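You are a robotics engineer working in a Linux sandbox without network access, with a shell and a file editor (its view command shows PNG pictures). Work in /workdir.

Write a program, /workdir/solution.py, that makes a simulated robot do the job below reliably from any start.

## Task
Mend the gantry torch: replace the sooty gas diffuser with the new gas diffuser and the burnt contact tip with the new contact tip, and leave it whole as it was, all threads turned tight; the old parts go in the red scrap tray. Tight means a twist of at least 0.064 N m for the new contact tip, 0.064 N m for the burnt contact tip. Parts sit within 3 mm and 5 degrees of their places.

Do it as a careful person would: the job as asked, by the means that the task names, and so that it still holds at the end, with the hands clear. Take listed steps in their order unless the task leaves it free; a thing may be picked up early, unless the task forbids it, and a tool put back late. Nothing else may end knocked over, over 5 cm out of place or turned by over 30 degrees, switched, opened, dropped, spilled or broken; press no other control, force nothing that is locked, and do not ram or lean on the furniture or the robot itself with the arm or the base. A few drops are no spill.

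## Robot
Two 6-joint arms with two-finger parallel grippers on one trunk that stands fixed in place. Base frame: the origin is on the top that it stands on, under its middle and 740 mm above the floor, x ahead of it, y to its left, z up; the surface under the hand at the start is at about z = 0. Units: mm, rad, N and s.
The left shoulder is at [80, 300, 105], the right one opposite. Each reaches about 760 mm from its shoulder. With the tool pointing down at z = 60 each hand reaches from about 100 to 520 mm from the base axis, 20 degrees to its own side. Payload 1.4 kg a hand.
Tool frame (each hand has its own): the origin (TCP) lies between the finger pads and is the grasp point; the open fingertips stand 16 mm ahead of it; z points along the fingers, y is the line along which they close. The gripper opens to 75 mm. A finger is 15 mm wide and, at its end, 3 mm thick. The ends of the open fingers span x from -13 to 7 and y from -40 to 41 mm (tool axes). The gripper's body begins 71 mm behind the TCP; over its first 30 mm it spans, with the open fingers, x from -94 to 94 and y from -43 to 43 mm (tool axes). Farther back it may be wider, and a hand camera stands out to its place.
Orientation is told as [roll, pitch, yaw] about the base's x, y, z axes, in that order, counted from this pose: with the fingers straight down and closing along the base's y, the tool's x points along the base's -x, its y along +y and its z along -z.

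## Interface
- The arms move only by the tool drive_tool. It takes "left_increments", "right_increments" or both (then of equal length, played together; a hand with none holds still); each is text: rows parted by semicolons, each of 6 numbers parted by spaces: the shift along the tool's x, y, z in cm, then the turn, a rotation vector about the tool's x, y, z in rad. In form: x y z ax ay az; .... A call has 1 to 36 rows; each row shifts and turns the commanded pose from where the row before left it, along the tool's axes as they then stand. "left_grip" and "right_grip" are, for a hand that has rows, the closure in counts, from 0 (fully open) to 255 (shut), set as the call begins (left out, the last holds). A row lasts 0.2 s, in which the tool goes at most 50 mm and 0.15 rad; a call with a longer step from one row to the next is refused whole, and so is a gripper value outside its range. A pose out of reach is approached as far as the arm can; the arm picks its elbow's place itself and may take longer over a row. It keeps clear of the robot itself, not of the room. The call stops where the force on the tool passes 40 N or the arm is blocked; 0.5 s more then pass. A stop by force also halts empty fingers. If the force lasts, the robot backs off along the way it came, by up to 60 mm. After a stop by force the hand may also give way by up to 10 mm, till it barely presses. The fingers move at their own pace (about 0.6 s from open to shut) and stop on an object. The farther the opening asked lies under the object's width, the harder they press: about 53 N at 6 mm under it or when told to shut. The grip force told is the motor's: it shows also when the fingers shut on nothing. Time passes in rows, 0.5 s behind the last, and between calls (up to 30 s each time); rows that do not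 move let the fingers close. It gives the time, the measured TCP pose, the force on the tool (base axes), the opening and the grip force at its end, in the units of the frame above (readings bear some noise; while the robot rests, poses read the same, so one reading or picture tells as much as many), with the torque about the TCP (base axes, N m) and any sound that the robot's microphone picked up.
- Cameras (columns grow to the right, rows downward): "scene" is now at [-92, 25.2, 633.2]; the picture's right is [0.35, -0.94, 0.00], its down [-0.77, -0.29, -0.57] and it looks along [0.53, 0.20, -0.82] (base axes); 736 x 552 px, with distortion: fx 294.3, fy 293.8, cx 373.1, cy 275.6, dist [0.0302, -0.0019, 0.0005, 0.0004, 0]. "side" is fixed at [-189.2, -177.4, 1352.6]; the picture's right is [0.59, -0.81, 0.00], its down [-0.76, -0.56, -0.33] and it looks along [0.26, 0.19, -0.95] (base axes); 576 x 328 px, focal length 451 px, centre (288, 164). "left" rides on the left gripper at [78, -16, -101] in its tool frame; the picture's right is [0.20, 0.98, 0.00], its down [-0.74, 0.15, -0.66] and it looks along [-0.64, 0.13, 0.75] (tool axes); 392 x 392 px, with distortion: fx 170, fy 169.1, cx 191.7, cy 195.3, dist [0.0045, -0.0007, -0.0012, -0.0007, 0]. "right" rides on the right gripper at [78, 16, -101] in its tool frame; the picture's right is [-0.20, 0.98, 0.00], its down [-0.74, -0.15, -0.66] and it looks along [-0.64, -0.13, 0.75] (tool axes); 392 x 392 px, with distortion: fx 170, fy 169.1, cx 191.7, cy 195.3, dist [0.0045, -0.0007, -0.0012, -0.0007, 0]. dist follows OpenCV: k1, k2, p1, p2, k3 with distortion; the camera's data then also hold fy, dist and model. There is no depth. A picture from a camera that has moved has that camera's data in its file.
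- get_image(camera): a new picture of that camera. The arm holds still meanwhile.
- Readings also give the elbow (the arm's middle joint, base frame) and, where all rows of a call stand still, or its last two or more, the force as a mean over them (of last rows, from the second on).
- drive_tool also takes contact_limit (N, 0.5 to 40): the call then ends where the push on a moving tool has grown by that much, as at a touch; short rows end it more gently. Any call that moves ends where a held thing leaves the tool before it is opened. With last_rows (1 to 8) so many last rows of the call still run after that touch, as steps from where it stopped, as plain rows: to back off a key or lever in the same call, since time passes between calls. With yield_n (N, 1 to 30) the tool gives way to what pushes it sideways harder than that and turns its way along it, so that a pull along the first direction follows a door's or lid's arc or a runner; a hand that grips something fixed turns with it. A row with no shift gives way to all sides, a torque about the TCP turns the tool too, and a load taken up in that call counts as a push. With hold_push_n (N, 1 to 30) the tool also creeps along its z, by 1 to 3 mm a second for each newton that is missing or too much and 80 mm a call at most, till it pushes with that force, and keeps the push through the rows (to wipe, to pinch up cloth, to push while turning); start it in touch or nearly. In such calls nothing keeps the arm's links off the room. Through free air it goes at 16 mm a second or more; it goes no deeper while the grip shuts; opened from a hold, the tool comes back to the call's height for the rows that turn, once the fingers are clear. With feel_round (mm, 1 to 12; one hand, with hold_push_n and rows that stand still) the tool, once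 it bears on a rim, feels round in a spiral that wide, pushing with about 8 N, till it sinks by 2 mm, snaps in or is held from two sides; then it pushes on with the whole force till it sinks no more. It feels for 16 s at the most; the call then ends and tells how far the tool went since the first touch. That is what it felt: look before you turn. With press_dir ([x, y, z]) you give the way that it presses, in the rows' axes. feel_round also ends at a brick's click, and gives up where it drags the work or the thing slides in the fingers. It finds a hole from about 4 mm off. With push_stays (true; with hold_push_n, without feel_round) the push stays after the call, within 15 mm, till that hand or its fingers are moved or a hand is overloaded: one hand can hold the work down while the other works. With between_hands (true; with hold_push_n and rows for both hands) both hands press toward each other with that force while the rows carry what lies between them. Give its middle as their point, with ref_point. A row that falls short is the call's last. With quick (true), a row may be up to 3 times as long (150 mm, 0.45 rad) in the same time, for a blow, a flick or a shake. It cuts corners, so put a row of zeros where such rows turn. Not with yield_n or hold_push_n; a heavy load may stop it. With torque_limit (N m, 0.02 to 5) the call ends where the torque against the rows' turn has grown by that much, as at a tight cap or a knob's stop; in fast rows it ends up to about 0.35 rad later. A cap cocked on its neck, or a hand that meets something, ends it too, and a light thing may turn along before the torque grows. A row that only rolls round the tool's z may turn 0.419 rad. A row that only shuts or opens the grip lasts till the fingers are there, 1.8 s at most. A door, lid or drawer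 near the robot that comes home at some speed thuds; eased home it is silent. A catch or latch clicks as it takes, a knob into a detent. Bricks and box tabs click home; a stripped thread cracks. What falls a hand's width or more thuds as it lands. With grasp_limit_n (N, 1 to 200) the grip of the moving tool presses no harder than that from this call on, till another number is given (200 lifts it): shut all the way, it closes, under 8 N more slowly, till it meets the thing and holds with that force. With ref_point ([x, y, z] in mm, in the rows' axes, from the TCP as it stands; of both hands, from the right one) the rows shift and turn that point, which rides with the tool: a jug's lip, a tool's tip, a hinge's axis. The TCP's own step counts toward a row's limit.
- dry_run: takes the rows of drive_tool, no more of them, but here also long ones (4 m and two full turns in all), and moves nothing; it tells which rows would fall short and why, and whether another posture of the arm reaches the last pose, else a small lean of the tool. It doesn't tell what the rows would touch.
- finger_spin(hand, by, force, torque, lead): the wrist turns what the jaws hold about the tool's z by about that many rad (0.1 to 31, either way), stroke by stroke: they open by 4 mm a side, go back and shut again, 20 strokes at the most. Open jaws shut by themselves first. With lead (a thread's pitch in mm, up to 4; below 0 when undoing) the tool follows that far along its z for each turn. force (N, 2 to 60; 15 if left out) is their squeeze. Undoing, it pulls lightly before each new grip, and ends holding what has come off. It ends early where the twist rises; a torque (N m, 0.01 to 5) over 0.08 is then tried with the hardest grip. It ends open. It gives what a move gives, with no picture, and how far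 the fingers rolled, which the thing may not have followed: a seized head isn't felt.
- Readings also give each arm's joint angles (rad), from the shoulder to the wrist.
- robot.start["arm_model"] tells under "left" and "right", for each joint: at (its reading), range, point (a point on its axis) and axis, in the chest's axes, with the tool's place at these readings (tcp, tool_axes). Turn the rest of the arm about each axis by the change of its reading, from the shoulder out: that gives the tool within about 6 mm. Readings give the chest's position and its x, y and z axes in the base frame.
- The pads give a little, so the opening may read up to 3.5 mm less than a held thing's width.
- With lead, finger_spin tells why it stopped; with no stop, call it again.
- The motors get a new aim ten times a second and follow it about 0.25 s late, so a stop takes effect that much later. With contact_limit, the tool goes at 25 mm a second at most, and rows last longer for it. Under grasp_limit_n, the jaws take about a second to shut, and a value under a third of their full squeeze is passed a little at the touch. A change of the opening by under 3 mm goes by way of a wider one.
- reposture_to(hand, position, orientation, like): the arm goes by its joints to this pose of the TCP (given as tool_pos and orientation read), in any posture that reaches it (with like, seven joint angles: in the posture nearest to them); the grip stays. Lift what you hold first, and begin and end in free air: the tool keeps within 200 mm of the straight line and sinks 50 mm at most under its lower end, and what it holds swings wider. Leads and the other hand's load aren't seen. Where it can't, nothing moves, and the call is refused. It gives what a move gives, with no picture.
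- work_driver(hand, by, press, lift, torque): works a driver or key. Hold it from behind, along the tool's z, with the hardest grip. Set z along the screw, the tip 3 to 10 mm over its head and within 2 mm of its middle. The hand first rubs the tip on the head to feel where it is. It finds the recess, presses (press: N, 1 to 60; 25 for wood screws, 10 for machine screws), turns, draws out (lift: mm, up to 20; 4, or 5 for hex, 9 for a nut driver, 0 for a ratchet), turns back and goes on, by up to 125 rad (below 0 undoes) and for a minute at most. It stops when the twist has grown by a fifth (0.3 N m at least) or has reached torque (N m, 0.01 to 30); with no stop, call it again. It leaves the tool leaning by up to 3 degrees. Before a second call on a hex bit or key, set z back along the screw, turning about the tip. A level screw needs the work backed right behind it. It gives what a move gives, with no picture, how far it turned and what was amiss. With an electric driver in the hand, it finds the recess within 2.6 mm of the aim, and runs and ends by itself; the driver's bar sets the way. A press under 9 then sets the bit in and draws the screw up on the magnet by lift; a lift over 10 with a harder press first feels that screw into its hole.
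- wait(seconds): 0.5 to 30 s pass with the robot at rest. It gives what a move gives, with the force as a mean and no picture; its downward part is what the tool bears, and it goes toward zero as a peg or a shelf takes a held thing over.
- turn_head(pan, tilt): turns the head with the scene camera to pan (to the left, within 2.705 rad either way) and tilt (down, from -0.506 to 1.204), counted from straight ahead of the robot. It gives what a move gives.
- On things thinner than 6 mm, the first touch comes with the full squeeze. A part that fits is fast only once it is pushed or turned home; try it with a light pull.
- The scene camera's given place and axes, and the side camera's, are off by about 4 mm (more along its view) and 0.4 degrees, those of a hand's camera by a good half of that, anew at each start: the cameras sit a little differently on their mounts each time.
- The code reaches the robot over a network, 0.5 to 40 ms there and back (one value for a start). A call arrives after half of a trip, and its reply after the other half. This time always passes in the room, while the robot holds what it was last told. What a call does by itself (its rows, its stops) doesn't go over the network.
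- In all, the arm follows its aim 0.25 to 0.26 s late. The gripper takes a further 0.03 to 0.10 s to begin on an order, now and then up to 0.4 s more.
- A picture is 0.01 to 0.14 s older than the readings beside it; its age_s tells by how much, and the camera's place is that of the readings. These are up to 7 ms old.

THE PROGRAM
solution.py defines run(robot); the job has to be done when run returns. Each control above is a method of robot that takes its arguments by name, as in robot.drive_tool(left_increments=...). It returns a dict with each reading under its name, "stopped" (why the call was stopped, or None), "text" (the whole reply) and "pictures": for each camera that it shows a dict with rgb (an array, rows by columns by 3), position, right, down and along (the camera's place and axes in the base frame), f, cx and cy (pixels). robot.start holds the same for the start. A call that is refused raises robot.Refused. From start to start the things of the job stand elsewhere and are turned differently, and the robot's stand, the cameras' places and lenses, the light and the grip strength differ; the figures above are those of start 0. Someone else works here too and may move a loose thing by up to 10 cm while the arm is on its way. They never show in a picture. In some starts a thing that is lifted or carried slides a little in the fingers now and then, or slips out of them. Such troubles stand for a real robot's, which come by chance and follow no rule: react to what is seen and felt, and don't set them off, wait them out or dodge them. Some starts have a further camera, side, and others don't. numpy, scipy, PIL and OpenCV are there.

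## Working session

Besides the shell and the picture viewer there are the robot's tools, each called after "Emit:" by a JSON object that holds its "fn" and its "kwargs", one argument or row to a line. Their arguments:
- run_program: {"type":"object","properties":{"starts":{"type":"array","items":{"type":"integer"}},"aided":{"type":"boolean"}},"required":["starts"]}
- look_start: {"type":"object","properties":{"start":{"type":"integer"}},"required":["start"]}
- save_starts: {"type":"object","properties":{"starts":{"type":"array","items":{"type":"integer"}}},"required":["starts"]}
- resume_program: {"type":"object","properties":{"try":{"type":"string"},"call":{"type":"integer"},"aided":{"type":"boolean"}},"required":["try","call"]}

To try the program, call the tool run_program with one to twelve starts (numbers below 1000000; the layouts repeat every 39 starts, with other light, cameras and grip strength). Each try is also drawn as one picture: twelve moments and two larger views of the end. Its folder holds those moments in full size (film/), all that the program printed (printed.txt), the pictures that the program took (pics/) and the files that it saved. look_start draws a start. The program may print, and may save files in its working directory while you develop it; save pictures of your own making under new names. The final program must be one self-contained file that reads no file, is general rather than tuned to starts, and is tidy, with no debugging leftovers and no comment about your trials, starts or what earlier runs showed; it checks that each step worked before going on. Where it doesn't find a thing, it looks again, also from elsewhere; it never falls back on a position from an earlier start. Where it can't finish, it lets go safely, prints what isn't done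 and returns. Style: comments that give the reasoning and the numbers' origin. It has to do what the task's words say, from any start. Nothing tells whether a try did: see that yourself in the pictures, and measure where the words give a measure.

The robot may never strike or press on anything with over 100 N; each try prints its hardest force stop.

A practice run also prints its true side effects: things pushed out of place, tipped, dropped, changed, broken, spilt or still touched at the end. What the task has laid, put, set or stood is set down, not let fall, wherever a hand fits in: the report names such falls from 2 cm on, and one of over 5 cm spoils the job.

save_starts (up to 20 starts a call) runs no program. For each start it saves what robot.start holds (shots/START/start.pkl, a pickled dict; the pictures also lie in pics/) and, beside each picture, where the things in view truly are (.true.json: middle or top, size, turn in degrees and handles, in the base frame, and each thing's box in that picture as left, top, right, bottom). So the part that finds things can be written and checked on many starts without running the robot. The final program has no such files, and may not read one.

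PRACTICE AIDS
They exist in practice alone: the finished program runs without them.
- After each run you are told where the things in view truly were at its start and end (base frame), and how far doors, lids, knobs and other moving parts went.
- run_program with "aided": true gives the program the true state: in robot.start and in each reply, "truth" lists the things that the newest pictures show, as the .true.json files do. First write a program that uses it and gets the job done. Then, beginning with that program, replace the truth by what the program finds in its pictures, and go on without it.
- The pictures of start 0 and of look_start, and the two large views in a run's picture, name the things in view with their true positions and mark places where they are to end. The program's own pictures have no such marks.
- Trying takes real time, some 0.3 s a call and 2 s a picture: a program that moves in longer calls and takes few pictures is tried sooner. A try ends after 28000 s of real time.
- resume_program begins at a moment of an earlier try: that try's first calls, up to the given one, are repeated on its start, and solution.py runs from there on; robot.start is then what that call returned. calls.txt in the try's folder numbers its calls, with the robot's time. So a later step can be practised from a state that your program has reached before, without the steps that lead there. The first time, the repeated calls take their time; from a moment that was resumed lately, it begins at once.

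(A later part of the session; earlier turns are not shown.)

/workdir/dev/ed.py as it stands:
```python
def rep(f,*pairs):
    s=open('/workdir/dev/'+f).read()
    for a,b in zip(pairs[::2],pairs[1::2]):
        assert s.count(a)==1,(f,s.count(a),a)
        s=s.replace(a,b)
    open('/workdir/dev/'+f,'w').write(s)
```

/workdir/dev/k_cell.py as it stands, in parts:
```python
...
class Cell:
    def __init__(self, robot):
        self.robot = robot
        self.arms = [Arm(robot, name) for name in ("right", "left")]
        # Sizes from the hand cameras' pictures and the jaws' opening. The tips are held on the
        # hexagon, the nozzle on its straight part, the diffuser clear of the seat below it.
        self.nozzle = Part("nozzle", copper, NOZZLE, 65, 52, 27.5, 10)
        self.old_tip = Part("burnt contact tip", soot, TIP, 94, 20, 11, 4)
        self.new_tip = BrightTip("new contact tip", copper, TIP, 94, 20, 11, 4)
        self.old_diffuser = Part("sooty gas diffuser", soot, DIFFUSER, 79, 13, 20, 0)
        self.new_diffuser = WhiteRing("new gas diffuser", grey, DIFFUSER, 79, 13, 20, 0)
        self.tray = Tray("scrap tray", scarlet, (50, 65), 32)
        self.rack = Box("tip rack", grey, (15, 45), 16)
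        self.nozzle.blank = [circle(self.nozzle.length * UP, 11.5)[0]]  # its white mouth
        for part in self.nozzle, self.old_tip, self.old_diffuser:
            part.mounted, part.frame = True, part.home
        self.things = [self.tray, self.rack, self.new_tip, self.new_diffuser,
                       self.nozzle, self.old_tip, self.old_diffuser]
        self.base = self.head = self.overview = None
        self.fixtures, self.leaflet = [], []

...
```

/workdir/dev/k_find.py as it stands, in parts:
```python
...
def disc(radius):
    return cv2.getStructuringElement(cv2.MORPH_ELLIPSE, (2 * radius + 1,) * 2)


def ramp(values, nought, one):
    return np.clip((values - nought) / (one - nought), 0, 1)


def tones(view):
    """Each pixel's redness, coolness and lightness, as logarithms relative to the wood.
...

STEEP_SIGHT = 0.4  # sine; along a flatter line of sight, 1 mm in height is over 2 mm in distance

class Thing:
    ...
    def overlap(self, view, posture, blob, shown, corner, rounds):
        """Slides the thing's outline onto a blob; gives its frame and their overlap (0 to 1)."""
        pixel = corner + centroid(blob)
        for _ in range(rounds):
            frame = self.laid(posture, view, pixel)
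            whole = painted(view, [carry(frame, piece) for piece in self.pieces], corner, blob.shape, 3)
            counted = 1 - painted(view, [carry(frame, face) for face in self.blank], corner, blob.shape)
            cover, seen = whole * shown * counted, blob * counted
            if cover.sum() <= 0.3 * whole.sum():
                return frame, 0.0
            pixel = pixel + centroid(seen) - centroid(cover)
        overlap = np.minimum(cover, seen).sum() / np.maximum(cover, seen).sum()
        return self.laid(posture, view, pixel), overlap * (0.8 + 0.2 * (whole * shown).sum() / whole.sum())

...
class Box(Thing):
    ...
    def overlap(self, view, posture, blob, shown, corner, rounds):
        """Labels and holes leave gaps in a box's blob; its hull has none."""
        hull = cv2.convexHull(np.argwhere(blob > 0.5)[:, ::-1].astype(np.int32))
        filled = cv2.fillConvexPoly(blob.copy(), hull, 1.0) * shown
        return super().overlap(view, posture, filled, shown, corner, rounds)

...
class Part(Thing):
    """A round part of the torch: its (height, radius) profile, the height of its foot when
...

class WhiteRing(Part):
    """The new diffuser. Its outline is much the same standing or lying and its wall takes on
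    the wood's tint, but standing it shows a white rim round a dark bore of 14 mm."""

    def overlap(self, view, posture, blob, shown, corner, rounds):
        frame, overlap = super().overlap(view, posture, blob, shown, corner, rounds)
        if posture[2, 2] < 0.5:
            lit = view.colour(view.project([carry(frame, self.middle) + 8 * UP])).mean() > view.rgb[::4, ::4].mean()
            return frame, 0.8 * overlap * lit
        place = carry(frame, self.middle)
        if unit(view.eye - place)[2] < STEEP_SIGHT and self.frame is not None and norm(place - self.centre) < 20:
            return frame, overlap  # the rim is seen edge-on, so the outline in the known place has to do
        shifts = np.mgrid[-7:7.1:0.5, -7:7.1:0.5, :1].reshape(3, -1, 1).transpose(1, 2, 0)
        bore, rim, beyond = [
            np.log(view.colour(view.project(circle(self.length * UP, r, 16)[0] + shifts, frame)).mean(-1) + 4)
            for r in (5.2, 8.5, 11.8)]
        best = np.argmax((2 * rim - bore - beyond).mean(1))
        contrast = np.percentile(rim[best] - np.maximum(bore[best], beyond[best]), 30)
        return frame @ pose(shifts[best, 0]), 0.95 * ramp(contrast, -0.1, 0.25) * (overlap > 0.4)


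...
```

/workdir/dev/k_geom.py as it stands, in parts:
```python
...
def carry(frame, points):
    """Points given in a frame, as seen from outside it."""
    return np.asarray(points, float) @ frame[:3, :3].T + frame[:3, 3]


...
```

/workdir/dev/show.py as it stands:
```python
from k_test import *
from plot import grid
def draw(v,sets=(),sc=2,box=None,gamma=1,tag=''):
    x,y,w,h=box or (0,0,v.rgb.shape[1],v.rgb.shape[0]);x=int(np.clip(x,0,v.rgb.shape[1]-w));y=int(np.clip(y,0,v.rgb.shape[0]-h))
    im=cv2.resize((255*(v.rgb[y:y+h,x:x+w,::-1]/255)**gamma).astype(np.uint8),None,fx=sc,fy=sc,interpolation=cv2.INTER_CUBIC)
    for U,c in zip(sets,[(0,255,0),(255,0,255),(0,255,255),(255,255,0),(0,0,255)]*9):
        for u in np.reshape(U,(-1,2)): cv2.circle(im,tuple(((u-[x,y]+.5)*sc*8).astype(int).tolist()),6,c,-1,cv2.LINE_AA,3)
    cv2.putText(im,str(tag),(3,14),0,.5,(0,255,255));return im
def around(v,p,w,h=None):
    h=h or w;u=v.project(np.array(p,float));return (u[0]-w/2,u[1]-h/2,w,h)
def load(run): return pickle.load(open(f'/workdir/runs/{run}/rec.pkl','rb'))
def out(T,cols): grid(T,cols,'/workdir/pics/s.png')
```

View /workdir/pics/s.png

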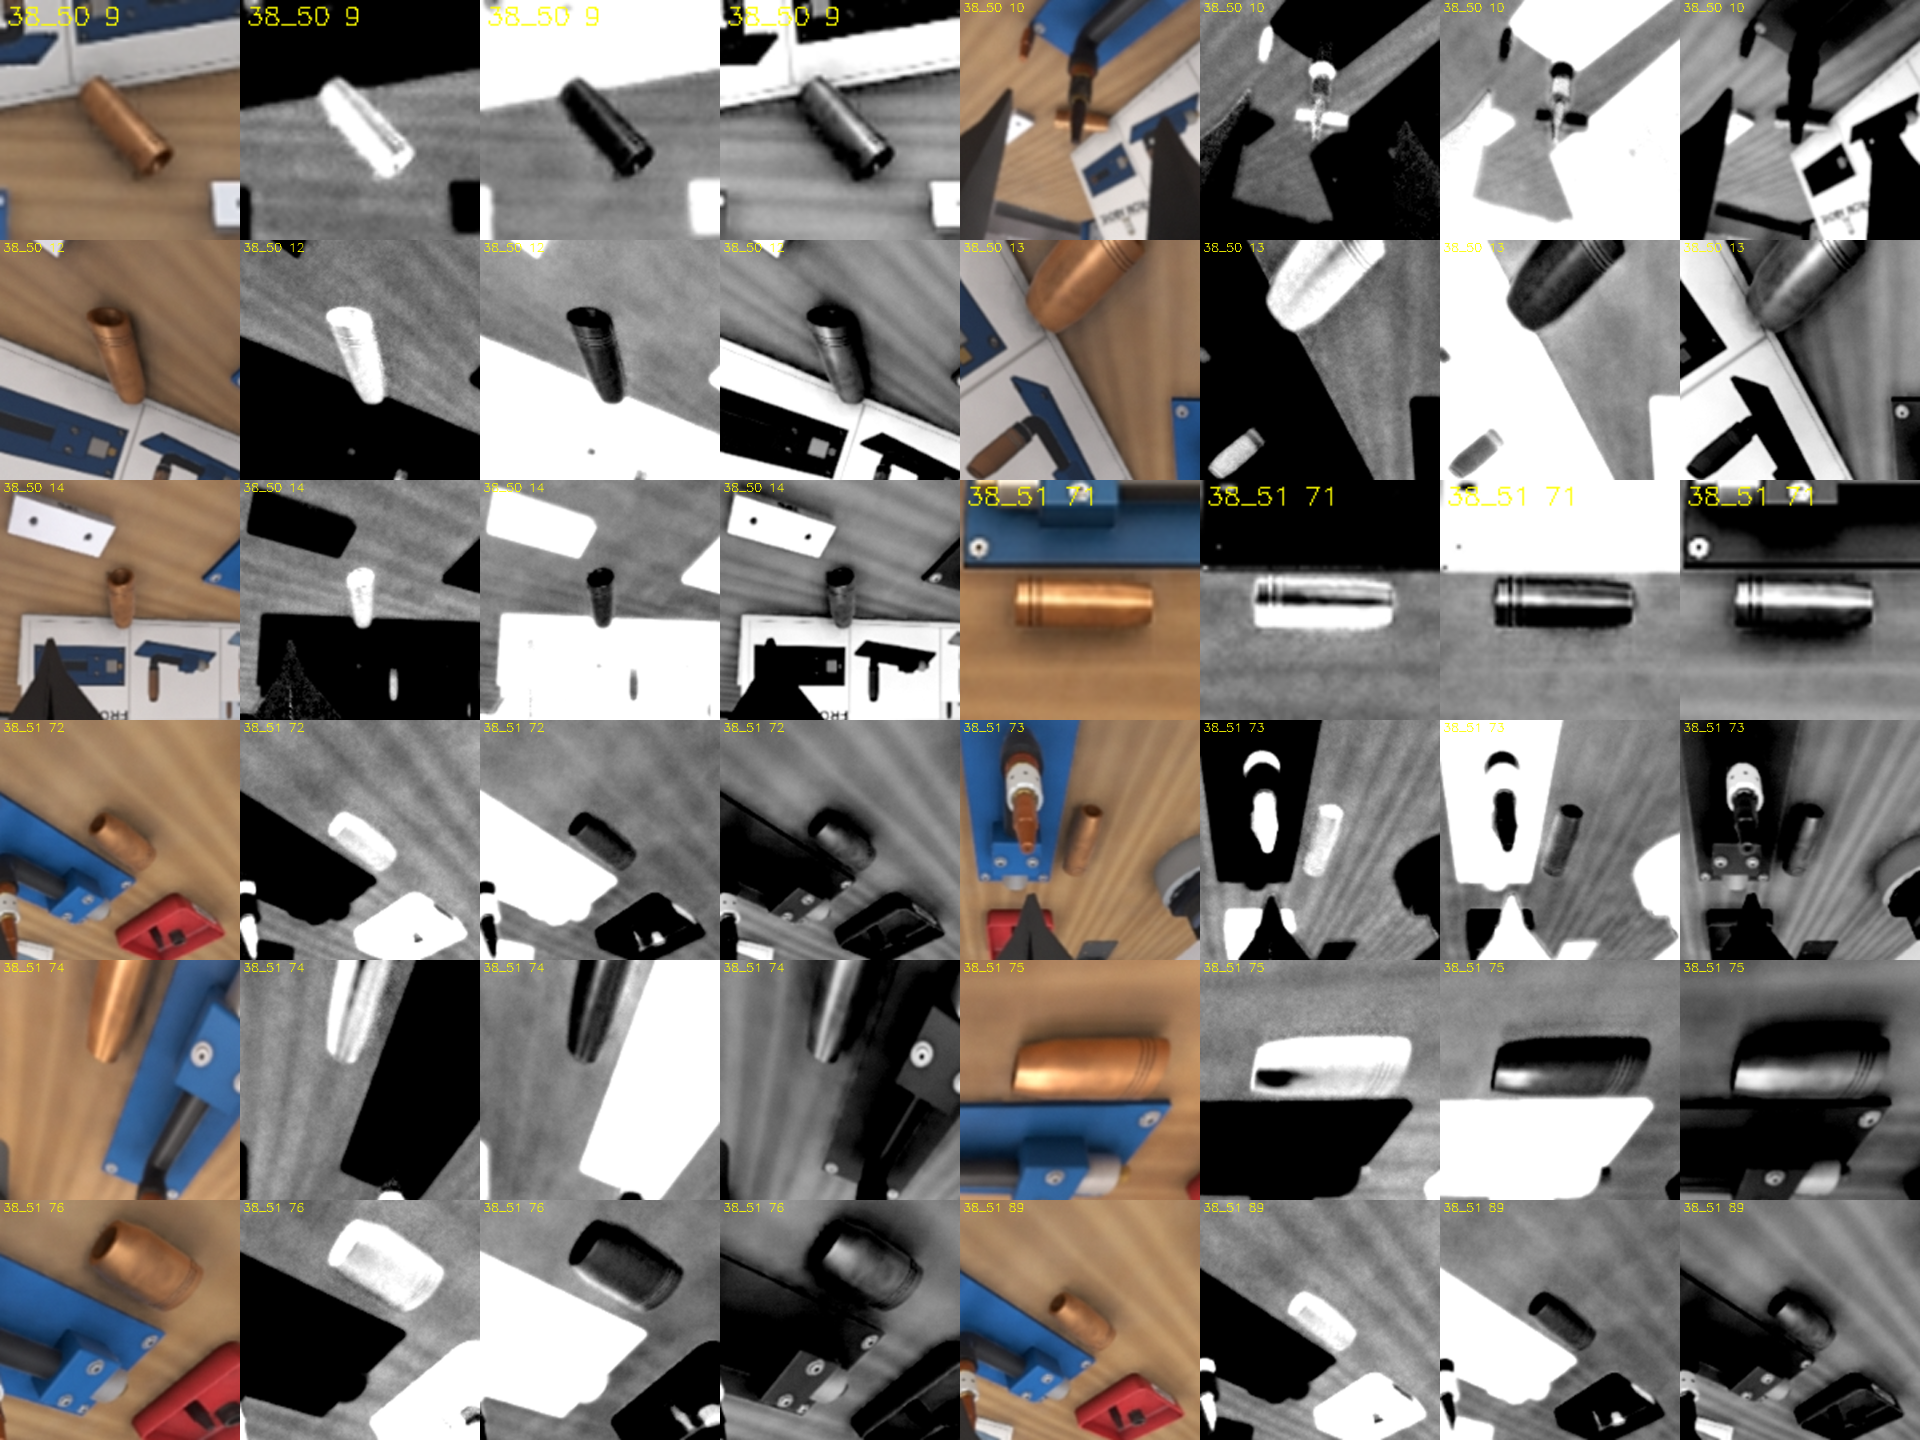

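```bash
cd /workdir/dev; export OMP_NUM_THREADS=1; cat ed.py; ls ../runs | grep -E '^03[7]' | tr '\n' ' '; for r in 37_26 37_28 37_32 37_34 37_36 37_37; do python3 t10.py nozzle $r; done > /tmp/before.txt 2>&1 & for r in 37_39 37_40 37_41 38_43 38_46 38_47; do python3 t10.py nozzle $r; done > /tmp/before2.txt 2>&1; wait; cat /tmp/before.txt /tmp/before2.txt
```

```text
def rep(f,*pairs):
    s=open('/workdir/dev/'+f).read()
    for a,b in zip(pairs[::2],pairs[1::2]):
        assert s.count(a)==1,(f,s.count(a),a)
        s=s.replace(a,b)
    open('/workdir/dev/'+f,'w').write(s)
037_start147 037_start26 037_start28 037_start32 037_start34 037_start36 037_start37 037_start39 037_start40 037_start41 037_start42 037_start62 37_26 good 21 [0.84 0.98]
37_28 #29 right lying-120 fit0.90 err[  5.7   7.  -24.2] votes 0.79/0.63/up0.51
37_28 good 12 [0.89 1.01]
37_32 #13 left up fit0.89 err[-2.5  5.1  0. ] votes 1.57/1.13/up1.57
37_32 #14 left up fit0.92 err[-2.1  3.2  0. ] votes 1.61/1.15/up1.61
37_32 #15 left up fit0.90 err[-2.1  4.5  0. ] votes 1.62/1.16/up1.62
37_32 #16 left up fit0.90 err[-2.2  4.9  0. ] votes 1.62/1.19/up1.62
37_32 #17 left up fit0.94 err[-1.7  3.5  0. ] votes 1.66/1.18/up1.66
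37_32 #18 left up fit0.96 err[-1.5  2.9  0. ] votes 1.68/1.16/up1.68
37_32 #26 right up fit1.02 err[-1.9 -3.   0. ] votes 1.83/1.05/up1.83
37_32 #27 right up fit1.00 err[-4.3 -2.   0. ] votes 1.84/0.83/up1.84
37_32 #34 right lying160 fit1.02 err[ 13.   -4.4 -24.2] votes 1.72/1.62/up1.71
37_32 #35 right lying150 fit0.83 err[ 12.3  -6.  -24.2] votes 0.65/0.52/up0.46
37_32 #41 head lying160 fit0.91 err[  9.6  -4.  -24.2] votes 1.17/1.11/up1.12
37_32 good 12 [0.9  0.98]
37_34 #15 left lying-140 fit0.89 err[ -7.2  -3.4 -24.2] votes 1.40/1.24/up1.35
37_34 #16 left lying-140 fit0.89 err[ -7.1  -3.1 -24.2] votes 1.45/1.28/up1.35
37_34 #17 left lying-140 fit0.91 err[ -7.6  -3.6 -24.2] votes 1.51/1.34/up1.40
37_34 #18 left lying-140 fit0.90 err[ -7.9  -3.7 -24.2] votes 1.52/1.34/up1.40
37_34 good 22 [0.92 1.02]
37_36 #37 right up fit0.99 err[-2.5 -2.6  0. ] votes 1.54/0.98/up1.54
37_36 good 20 [0.93 1.02]
37_37 good 24 [0.88 1.04]
37_39 good 15 [0.92 1.06]
37_40 #24 right up fit0.92 err[ 0.1 -4.1  0. ] votes 1.65/1.21/up1.65
37_40 #25 right up fit0.93 err[ 0.  -3.8  0. ] votes 1.69/1.39/up1.69
37_40 #26 right up fit0.94 err[-0.  -3.4  0. ] votes 1.71/1.56/up1.71
37_40 #34 right NO
37_40 #36 right up fit0.98 err[  2.  -10.6  -0. ] votes 1.71/1.03/up1.71
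37_40 #42 right up fit0.96 err[ 0.8 -2.9  0. ] votes 1.78/1.38/up1.78
37_40 good 16 [0.88 0.99]
37_41 good 21 [0.91 1.03]
38_43 #44 right up fit1.06 err[-2.7 -1.3  0. ] votes 1.88/1.34/up1.88
38_43 #45 right lying-109 fit0.85 err[  1.6   7.9 -24.2] votes 0.60/0.48/up0.47
38_43 #48 right lying-109 fit0.81 err[  3.2   6.6 -24.2] votes 0.51/0.43/up0.41
38_43 #50 right up fit0.97 err[-1.3 -3.5  0. ] votes 1.21/1.10/up1.21
38_43 #53 right up fit0.98 err[-1.1 -3.3  0. ] votes 1.45/1.26/up1.45
38_43 #58 right up fit1.01 err[-1.1  8.8  0. ] votes 1.67/1.20/up1.67
38_43 #59 right up fit0.86 err[ 0.7 -7.9  0. ] votes 0.84/0.48/up0.84
38_43 #64 right up fit0.68 err[  3.3 -13.6   0. ] votes 1.20/1.10/up1.20
38_43 #66 right up fit0.88 err[ 0.5 -4.4  0. ] votes 1.35/1.26/up1.35
38_43 #70 right up fit0.94 err[ 2.1 -3.   0. ] votes 1.66/1.21/up1.66
38_43 #71 right up fit0.93 err[ 1.9 -3.3  0. ] votes 1.67/1.21/up1.67
38_43 #72 right up fit0.95 err[ 1.5 -2.6  0. ] votes 1.70/1.20/up1.70
38_43 good 28 [0.9 1. ]
38_46 good 22 [0.9  1.04]
38_47 #35 right NO
38_47 #36 right NO
38_47 good 15 [0.91 1.01]
```

```bash
cd /workdir/dev; export OMP_NUM_THREADS=1; cat > e.py <<'E'
import ed
ed.rep('k_find.py','''class WhiteRing(Part):''','''class Nozzle(Part):
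    """Lying, the nozzle mirrors the ceiling: its back is then hardly redder than the wood, but
    warmer by 0.2 and more, and has a pale gleam along its middle."""

    def likeness(self, view, shown):
        redness, coolness, lightness = tones(view)
        warm = ramp(redness - coolness, 0.14, 0.34) * ramp(redness, 0.02, 0.07) * ramp(redness, 0.85, 0.7)
        own = np.maximum(self.tone(redness, coolness, lightness), warm)
        gleam = ramp(lightness, 0.05, 0.15) * ramp(coolness, 0.2, 0.1)
        return np.maximum(own, gleam * cv2.morphologyEx(own.astype(np.float32), cv2.MORPH_CLOSE, disc(7)))


class WhiteRing(Part):''')
ed.rep('k_cell.py','self.nozzle = Part("nozzle"','self.nozzle = Nozzle("nozzle"')
E
python3 e.py; python3 t10.py nozzle 38_50:9,10,13 -v 2>&1 | head -30 & python3 t10.py nozzle 38_51:71,72,74,75,76,73 -v 2>&1 | tail -28; wait
```

```text
38_50 #9 head lying29 fit0.82 err[-1.1  0.4 -0.2] votes 0.81/0.80/up0.41
38_50 #11 left lying-140 fit0.68 err[-9.4  0.5 -0.2] votes 0.69/0.68/up0.24
38_50 #12 right lying40 fit0.84 err[-3.9  0.7 -0.2] votes 1.10/1.10/up0.59
38_50 #13 right lying40 fit0.91 err[-1.4 -1.5 -0.2] votes 1.37/1.33/up0.89
38_50 #14 right lying-149 fit0.75 err[-13.5  -8.8  -0.2] votes 0.75/0.72/up0.61
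38_50 #16 right lying40 fit0.96 err[ 4.9  3.5 -0.2] votes 1.25/1.23/up0.93
38_50 #19 left lying50 fit0.66 err[-2.9  7.1 -0.2] votes 0.64/0.62/up0.22
38_50 #26 head lying-149 fit0.89 err[-7.7 -3.2 -0.2] votes 1.13/1.13/up0.52
38_50 #28 left lying-149 fit0.77 err[-10.1  -0.2  -0.2] votes 1.26/1.23/up0.50
38_50 #29 right lying40 fit0.85 err[-3.7  0.7 -0.2] votes 1.39/1.39/up0.73
38_50 #30 right lying40 fit0.91 err[-2.  -2.  -0.2] votes 1.52/1.47/up0.97
38_50 #31 right lying-149 fit0.75 err[-14.1  -8.6  -0.2] votes 0.75/0.73/up0.61
38_50 #32 right lying-140 fit0.64 err[-21.1 -14.8  -0.3] votes 0.65/0.61/up0.48
38_50 #33 right lying40 fit0.97 err[ 4.4  3.3 -0.2] votes 1.19/1.19/up0.87
38_50 #36 left lying50 fit0.66 err[-3.3  6.4 -0.2] votes 0.64/0.61/up0.23
38_50 #43 head lying29 fit0.91 err[-1.2  0.5 -0.2] votes 1.12/1.12/up0.52
38_50 #45 left lying-140 fit0.71 err[-9.2  0.6 -0.2] votes 0.71/0.71/up0.24
38_50 #46 right lying40 fit0.85 err[-3.9  0.7 -0.2] votes 1.11/1.10/up0.61
38_50 #47 right lying40 fit0.90 err[-1.6 -1.6 -0.2] votes 1.37/1.33/up0.90
38_50 #48 right lying-149 fit0.74 err[-14.1  -9.1  -0.2] votes 0.74/0.72/up0.59
38_50 #49 right lying-140 fit0.62 err[-21.3 -14.7  -0.2] votes 0.63/0.58/up0.47
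38_50 #50 right lying-140 fit0.94 err[-0.7 -1.8 -0.2] votes 1.16/1.15/up0.84
38_50 #53 left lying50 fit0.65 err[-1.9  5.8 -0.2] votes 0.63/0.61/up0.22
38_50 #60 head lying-149 fit0.89 err[-7.3 -2.8 -0.2] votes 1.12/1.12/up0.51
38_50 #62 left lying40 fit0.81 err[-4.6  4.1 -0.2] votes 1.27/1.26/up0.50
38_50 #63 right lying40 fit0.83 err[-3.8  0.9 -0.2] votes 1.38/1.37/up0.73
38_50 #64 right lying40 fit0.91 err[-2.1 -2.  -0.2] votes 1.52/1.47/up0.97
38_50 #65 right lying-149 fit0.73 err[-14.   -9.2  -0.3] votes 0.74/0.71/up0.59
38_50 #67 right lying40 fit0.94 err[ 4.   2.8 -0.2] votes 1.22/1.21/up0.90
38_50 #70 left lying50 fit0.65 err[-1.8  7.1 -0.2] votes 0.64/0.61/up0.22
38_51 #89 right lying-90 fit0.91 err[-1.9  1.4 -0.2] votes 1.60/1.59/up1.07
38_51 #90 right lying90 fit0.62 err[-2.8  0.1 -0.2] votes 1.35/1.34/up0.93
38_51 #91 left lying-90 fit0.90 err[-2.3 -7.2 -0.2] votes 1.48/1.42/up1.16
38_51 #92 left lying-90 fit0.84 err[-2.8 -0.2 -0.2] votes 1.50/1.45/up0.93
38_51 #93 right lying-90 fit0.89 err[-2.   1.2 -0.2] votes 1.57/1.54/up1.22
38_51 #94 right lying-90 fit0.86 err[-1.6  1.5 -0.2] votes 1.56/1.56/up1.18
38_51 #105 head lying-90 fit0.85 err[-1.3 -4.4 -0.2] votes 1.56/1.55/up0.93
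38_51 #106 right lying-90 fit0.89 err[-2.   1.9 -0.2] votes 1.59/1.58/up1.08
38_51 #107 right NO
38_51 #108 left lying-90 fit0.87 err[-2.4 -7.9 -0.2] votes 1.53/1.46/up1.25
38_51 #109 left lying-90 fit0.84 err[-2.8  0.6 -0.2] votes 1.52/1.46/up0.98
38_51 #110 right lying-90 fit0.86 err[-2.2  1.  -0.2] votes 1.54/1.52/up1.21
38_51 #111 right lying-90 fit0.84 err[-1.8  0.9 -0.3] votes 1.55/1.54/up1.18
38_51 #122 head lying-90 fit0.85 err[-1.3 -4.4 -0.2] votes 1.55/1.54/up0.93
38_51 #123 right lying-90 fit0.87 err[-2.   1.8 -0.2] votes 1.57/1.56/up1.07
38_51 #124 right lying90 fit0.63 err[-3.1  1.5 -0.2] votes 1.34/1.30/up0.92
38_51 #125 left lying-90 fit0.89 err[-2.4 -7.8 -0.2] votes 1.44/1.39/up1.17
38_51 #126 left lying-90 fit0.80 err[-3.3 -0.2 -0.2] votes 1.44/1.40/up0.93
38_51 #127 right lying-90 fit0.88 err[-2.1  0.9 -0.2] votes 1.52/1.50/up1.20
38_51 #128 right lying-90 fit0.88 err[-1.4  1.8 -0.3] votes 1.56/1.56/up1.20
38_51 #139 head lying-90 fit0.85 err[-1.5 -4.3 -0.2] votes 1.55/1.55/up0.94
38_51 #140 right lying-90 fit0.89 err[-1.9  2.2 -0.2] votes 1.59/1.57/up1.08
38_51 #141 right NO
38_51 #142 left lying-90 fit0.90 err[-2.3 -7.  -0.2] votes 1.61/1.53/up1.25
38_51 #143 left lying-90 fit0.80 err[-3.1  0.3 -0.2] votes 1.53/1.47/up0.97
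38_51 #144 right lying-90 fit0.85 err[-2.3  0.7 -0.2] votes 1.54/1.52/up1.19
38_51 #145 right lying90 fit0.88 err[-1.6  3.2 -0.2] votes 1.58/1.56/up1.18
38_51 good 0 [0. 0.]
```

View /workdir/pics/s.png

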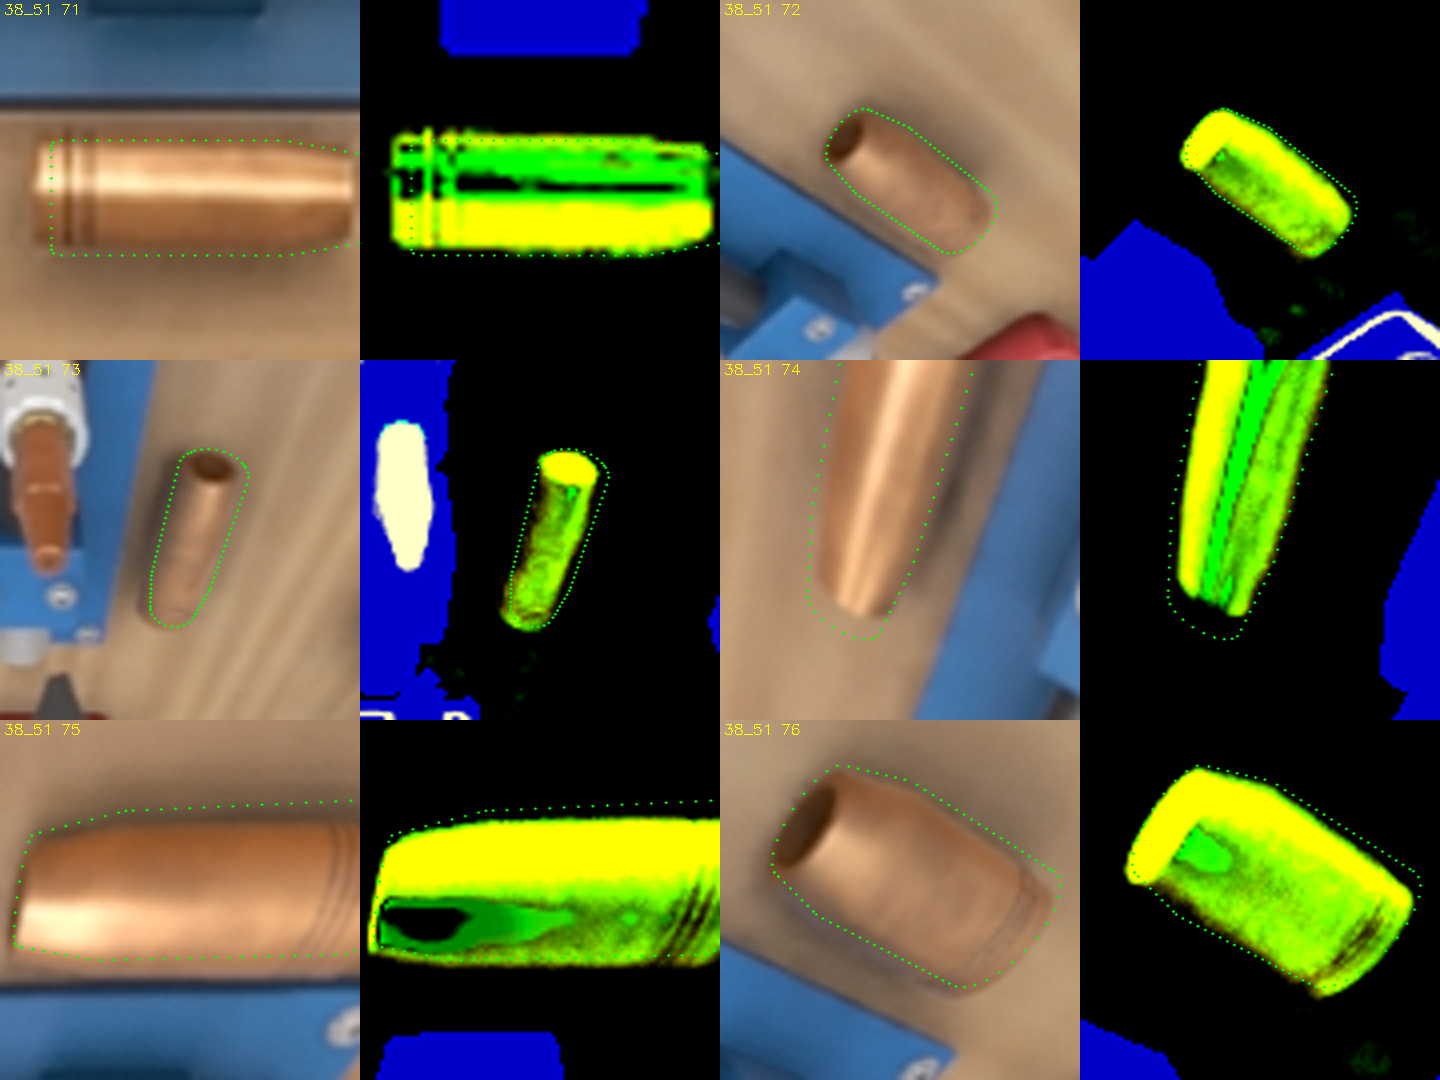

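```bash
cd /workdir/dev; export OMP_NUM_THREADS=1; cat > e.py <<'E'
import ed
ed.rep('k_find.py','''class Nozzle(Part):
    """Lying, the nozzle mirrors the ceiling: its back is then hardly redder than the wood, but
    warmer by 0.2 and more, and has a pale gleam along its middle."""

    def likeness(self, view, shown):
        redness, coolness, lightness = tones(view)
        warm = ramp(redness - coolness, 0.14, 0.34) * ramp(redness, 0.02, 0.07) * ramp(redness, 0.85, 0.7)
        own = np.maximum(self.tone(redness, coolness, lightness), warm)
        gleam = ramp(lightness, 0.05, 0.15) * ramp(coolness, 0.2, 0.1)
        return np.maximum(own, gleam * cv2.morphologyEx(own.astype(np.float32), cv2.MORPH_CLOSE, disc(7)))
''','''class Nozzle(Part):
    """Lying, the nozzle mirrors the ceiling: its back is then hardly redder than the wood, but
    warmer by 0.2 and more, and has a pale gleam along its middle."""

    def likeness(self, view, shown):
        redness, coolness, lightness = tones(view)
        warm = ramp(redness - coolness, 0.1, 0.24) * ramp(redness, 0.02, 0.07) * ramp(redness, 0.85, 0.7)
        own = np.maximum(self.tone(redness, coolness, lightness), warm)
        gleam = ramp(lightness, 0.0, 0.1) * ramp(coolness, 0.3, 0.2)
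        return np.maximum(own, gleam * cv2.morphologyEx(own.astype(np.float32), cv2.MORPH_CLOSE, disc(7)))

    def overlap(self, view, posture, blob, shown, corner, rounds):
        return super().overlap(view, posture, filled(blob) * shown, shown, corner, rounds)
''',
'''        hull = cv2.convexHull(np.argwhere(blob > 0.5)[:, ::-1].astype(np.int32))
        filled = cv2.fillConvexPoly(blob.copy(), hull, 1.0) * shown
        return super().overlap(view, posture, filled, shown, corner, rounds)''',
'''        return super().overlap(view, posture, filled(blob) * shown, shown, corner, rounds)''',
'''STEEP_SIGHT = 0.4''','''def filled(blob):
    return cv2.fillConvexPoly(blob.copy(), cv2.convexHull(np.argwhere(blob > 0.5)[:, ::-1].astype(np.int32)), 1.0)


STEEP_SIGHT = 0.4''',
'''[carry(frame, face) for face in self.blank]''','''[carry(frame, face) for face in self.blank if frame[2, 2] > 0.7]''')
E
python3 e.py; python3 t10.py nozzle 38_50 -v 2>&1 | head -24 >/tmp/a & python3 t10.py nozzle 38_51:71,72,74,75,76,73 -v 2>&1 | grep -A22 '#71'; wait; cat /tmp/a
```

```text
38_51 #71 head lying-90 fit0.89 err[-0.1 -1.2 -0.2] votes 0.89/0.88/up0.34
38_51 #72 right lying-90 fit1.00 err[-1.4  0.6 -0.2] votes 1.37/1.34/up0.83
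38_51 #73 right lying-90 fit0.99 err[-1.1 -0.6 -0.2] votes 1.60/1.58/up0.97
38_51 #74 left lying-90 fit1.01 err[-1.9 -3.3 -0.2] votes 1.67/1.64/up1.26
38_51 #75 left lying-90 fit1.03 err[-1.   0.1 -0.2] votes 1.79/1.74/up0.99
38_51 #76 right lying-90 fit1.01 err[-1.5  0.4 -0.2] votes 1.82/1.77/up1.34
38_51 #77 right lying-90 fit0.99 err[-1.3  0.7 -0.2] votes 1.82/1.77/up1.31
38_51 #79 left lying80 fit0.89 err[-3.2  4.4 -0.2] votes 0.85/0.84/up0.72
38_51 #80 left lying-90 fit0.85 err[-1.8  4.4 -0.3] votes 0.85/0.81/up0.48
38_51 #88 head lying-90 fit0.97 err[-0.1 -0.7 -0.2] votes 1.32/1.29/up0.57
38_51 #89 right lying-90 fit1.00 err[-1.1  0.6 -0.2] votes 1.58/1.54/up0.95
38_51 #90 right lying-90 fit0.99 err[-1.6  0.  -0.2] votes 1.70/1.67/up1.02
38_51 #91 left lying-90 fit1.02 err[-1.8 -3.2 -0.2] votes 1.73/1.69/up1.28
38_51 #92 left lying-90 fit1.03 err[-1.1  0.2 -0.2] votes 1.81/1.76/up1.00
38_51 #93 right lying-90 fit1.01 err[-1.4  0.5 -0.3] votes 1.83/1.77/up1.35
38_51 #94 right lying-90 fit0.99 err[-1.   0.6 -0.2] votes 1.82/1.76/up1.32
38_51 #96 left lying80 fit0.86 err[-3.1  6.8 -0.2] votes 0.83/0.83/up0.72
38_51 #97 left lying-90 fit0.83 err[-2.1  4.9 -0.2] votes 0.83/0.79/up0.48
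38_51 #105 head lying-90 fit0.96 err[-0.1 -0.9 -0.2] votes 1.31/1.28/up0.57
38_51 #106 right lying-90 fit1.00 err[-1.2  0.7 -0.3] votes 1.57/1.53/up0.95
38_51 #107 right lying-90 fit1.00 err[-1.3  0.5 -0.2] votes 1.71/1.67/up1.03
38_51 #108 left lying-90 fit0.99 err[-1.8 -3.6 -0.3] votes 1.67/1.62/up1.34
38_51 #109 left lying-90 fit1.03 err[-1.3  0.1 -0.2] votes 1.78/1.73/up1.03
38_50 #9 head lying40 fit0.89 err[-2.6 -0.  -0.2] votes 0.88/0.85/up0.41
38_50 #11 left lying40 fit0.96 err[-3.4  0.2 -0.2] votes 1.32/1.26/up0.53
38_50 #12 right lying40 fit0.96 err[-3.1  0.2 -0.2] votes 1.54/1.47/up0.80
38_50 #13 right lying29 fit0.98 err[ 1.1  0.9 -0.2] votes 1.65/1.63/up1.00
38_50 #14 right lying29 fit0.85 err[-2.7 -2.7 -0.2] votes 0.85/0.83/up0.73
38_50 #15 right lying29 fit0.82 err[-5.2 -3.8 -0.2] votes 0.82/0.79/up0.68
38_50 #16 right lying40 fit0.99 err[ 3.   1.7 -0.2] votes 1.30/1.29/up1.02
38_50 #17 left lying-170 fit0.65 err[-0.3 15.8 -0.2] votes 0.66/0.66/up0.30
38_50 #19 left lying40 fit0.73 err[-4.1  6.6 -0.2] votes 0.71/0.70/up0.25
38_50 #26 head lying40 fit0.97 err[-2.5  0.1 -0.2] votes 1.24/1.20/up0.53
38_50 #28 left lying40 fit0.97 err[-3.7  0.2 -0.2] votes 1.51/1.45/up0.59
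38_50 #29 right lying40 fit0.95 err[-2.9  0.1 -0.2] votes 1.63/1.56/up0.84
38_50 #30 right lying29 fit0.97 err[ 2.3  1.7 -0.2] votes 1.69/1.66/up1.03
38_50 #31 right lying29 fit0.85 err[-3.  -2.3 -0.2] votes 0.85/0.83/up0.72
38_50 #32 right lying29 fit0.82 err[-5.  -4.2 -0.2] votes 0.82/0.80/up0.68
38_50 #33 right lying40 fit1.00 err[ 2.3  1.5 -0.2] votes 1.32/1.30/up1.02
38_50 #34 left lying-170 fit0.65 err[-1.3 15.5 -0.2] votes 0.66/0.66/up0.30
38_50 #36 left lying40 fit0.73 err[-3.9  6.5 -0.2] votes 0.71/0.70/up0.25
38_50 #43 head lying40 fit0.97 err[-2.6  0.3 -0.2] votes 1.25/1.20/up0.54
38_50 #45 left lying40 fit0.96 err[-3.5  0.6 -0.2] votes 1.50/1.44/up0.60
38_50 #46 right lying40 fit0.95 err[-3.3 -0.1 -0.2] votes 1.62/1.55/up0.85
38_50 #47 right lying29 fit0.97 err[ 2.2  1.7 -0.2] votes 1.69/1.66/up1.04
38_50 #48 right lying29 fit0.86 err[-2.9 -2.5 -0.2] votes 0.86/0.83/up0.71
38_50 #49 right lying29 fit0.81 err[-4.9 -3.6 -0.2] votes 0.81/0.79/up0.68
```

View /workdir/pics/s.png

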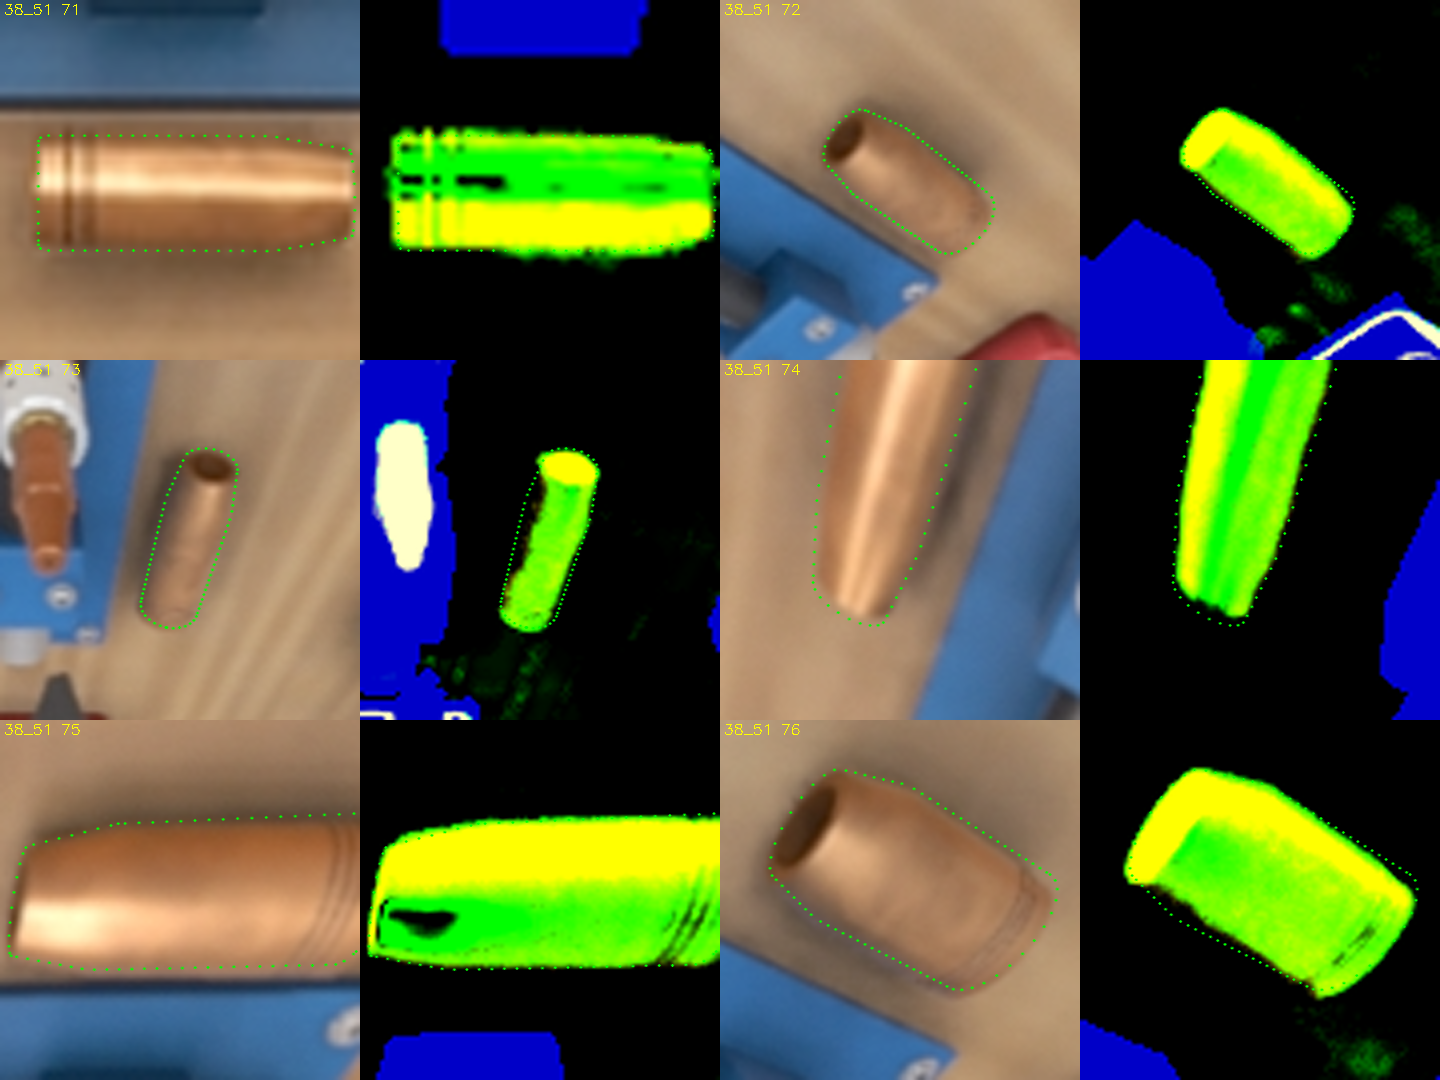

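```bash
cd /workdir/dev; export OMP_NUM_THREADS=1; for r in 37_26 37_28 37_32 37_34 37_36 37_37; do python3 t10.py nozzle $r; done > /tmp/after.txt 2>&1 & for r in 37_39 37_40 37_41 38_43 38_46 38_47; do python3 t10.py nozzle $r; done > /tmp/after2.txt 2>&1; wait; cat /tmp/after.txt /tmp/after2.txt; python3 t10.py nozzle 38_50:9,11,12,13,14,16 >/dev/null
```

```text
37_26 good 21 [0.95 1.02]
37_28 #29 right lying-120 fit0.91 err[ 12.1  17.6 -24.2] votes 0.68/0.66/up0.53
37_28 good 12 [0.95 1.02]
37_32 #13 left up fit0.97 err[-1.8  4.   0. ] votes 1.69/1.07/up1.69
37_32 #14 left up fit1.01 err[-2.   3.5  0. ] votes 1.76/1.12/up1.76
37_32 #15 left up fit0.98 err[-2.2  5.   0. ] votes 1.79/1.15/up1.79
37_32 #16 left up fit0.98 err[-1.3  3.8  0. ] votes 1.78/1.18/up1.78
37_32 #17 left up fit0.99 err[-2.2  4.   0. ] votes 1.81/1.15/up1.81
37_32 #18 left up fit1.02 err[-1.6  3.   0. ] votes 1.83/1.12/up1.83
37_32 #26 right up fit1.03 err[-3.4 -3.2  0. ] votes 1.87/1.04/up1.87
37_32 #27 right up fit0.91 err[-5.9 -3.9  0. ] votes 1.77/0.82/up1.77
37_32 #35 right lying160 fit0.98 err[ 20.2  -5.9 -24.2] votes 1.38/1.36/up1.38
37_32 good 14 [0.92 1.02]
37_34 #12 left up fit0.93 err[-7.5 -3.9  0. ] votes 1.27/0.86/up1.27
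37_34 #15 left lying20 fit0.96 err[-27.8 -14.  -24.2] votes 1.39/1.37/up1.38
37_34 #16 left lying20 fit0.89 err[-27.6 -13.7 -24.3] votes 0.73/0.72/up0.69
37_34 #17 left lying20 fit0.89 err[-27.2 -13.7 -24.2] votes 0.77/0.76/up0.74
37_34 #18 left lying20 fit0.97 err[-27.8 -14.  -24.3] votes 1.13/1.12/up1.08
37_34 #28 right up fit1.02 err[ 0.3  3.9 -0. ] votes 1.75/1.21/up1.75
37_34 #30 right up fit1.01 err[0.2 4.5 0. ] votes 1.71/1.59/up1.71
37_34 good 20 [0.92 1.01]
37_36 good 21 [0.91 1.03]
37_37 good 24 [0.96 1.02]
37_39 #19 left up fit1.03 err[ 0.4 -3.7  0. ] votes 1.80/1.26/up1.80
37_39 good 14 [0.92 1.  ]
37_40 #34 right NO
37_40 good 21 [0.89 1.02]
37_41 good 21 [0.94 1.01]
38_43 #44 right up fit1.01 err[-2.7 -1.6  0. ] votes 1.83/1.24/up1.83
38_43 #45 right up fit0.84 err[-3.6 -5.7  0. ] votes 1.41/1.15/up1.41
38_43 #48 right lying-109 fit0.75 err[  6.4  15.7 -24.2] votes 0.47/0.44/up0.43
38_43 #50 right up fit0.97 err[-1.4 -3.7  0. ] votes 1.34/1.01/up1.34
38_43 #53 right up fit0.98 err[-1.2 -3.7  0. ] votes 1.58/1.17/up1.58
38_43 #58 right up fit1.02 err[-0.8 11.4  0. ] votes 1.76/1.22/up1.76
38_43 #59 right up fit0.88 err[ 0.5 -5.3  0. ] votes 0.88/0.53/up0.88
38_43 #64 right up fit0.77 err[  3.5 -12.3   0. ] votes 1.35/1.13/up1.35
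38_43 #66 right up fit0.91 err[ 0.7 -4.4  0. ] votes 1.38/1.26/up1.38
38_43 #70 right up fit0.96 err[ 2.3 -3.3  0. ] votes 1.67/1.11/up1.67
38_43 #71 right up fit0.97 err[ 2.  -3.5  0. ] votes 1.72/1.12/up1.72
38_43 #72 right up fit0.98 err[ 1.9 -3.3  0. ] votes 1.76/1.11/up1.76
38_43 good 28 [0.93 1.01]
38_46 #30 right up fit1.03 err[0.8 3.1 0. ] votes 1.79/1.68/up1.79
38_46 good 21 [0.94 1.01]
38_47 #19 left up fit1.00 err[-0.5 -5.1  0. ] votes 1.72/1.07/up1.72
38_47 #35 right NO
38_47 #36 right NO
38_47 good 14 [0.94 1.01]
```

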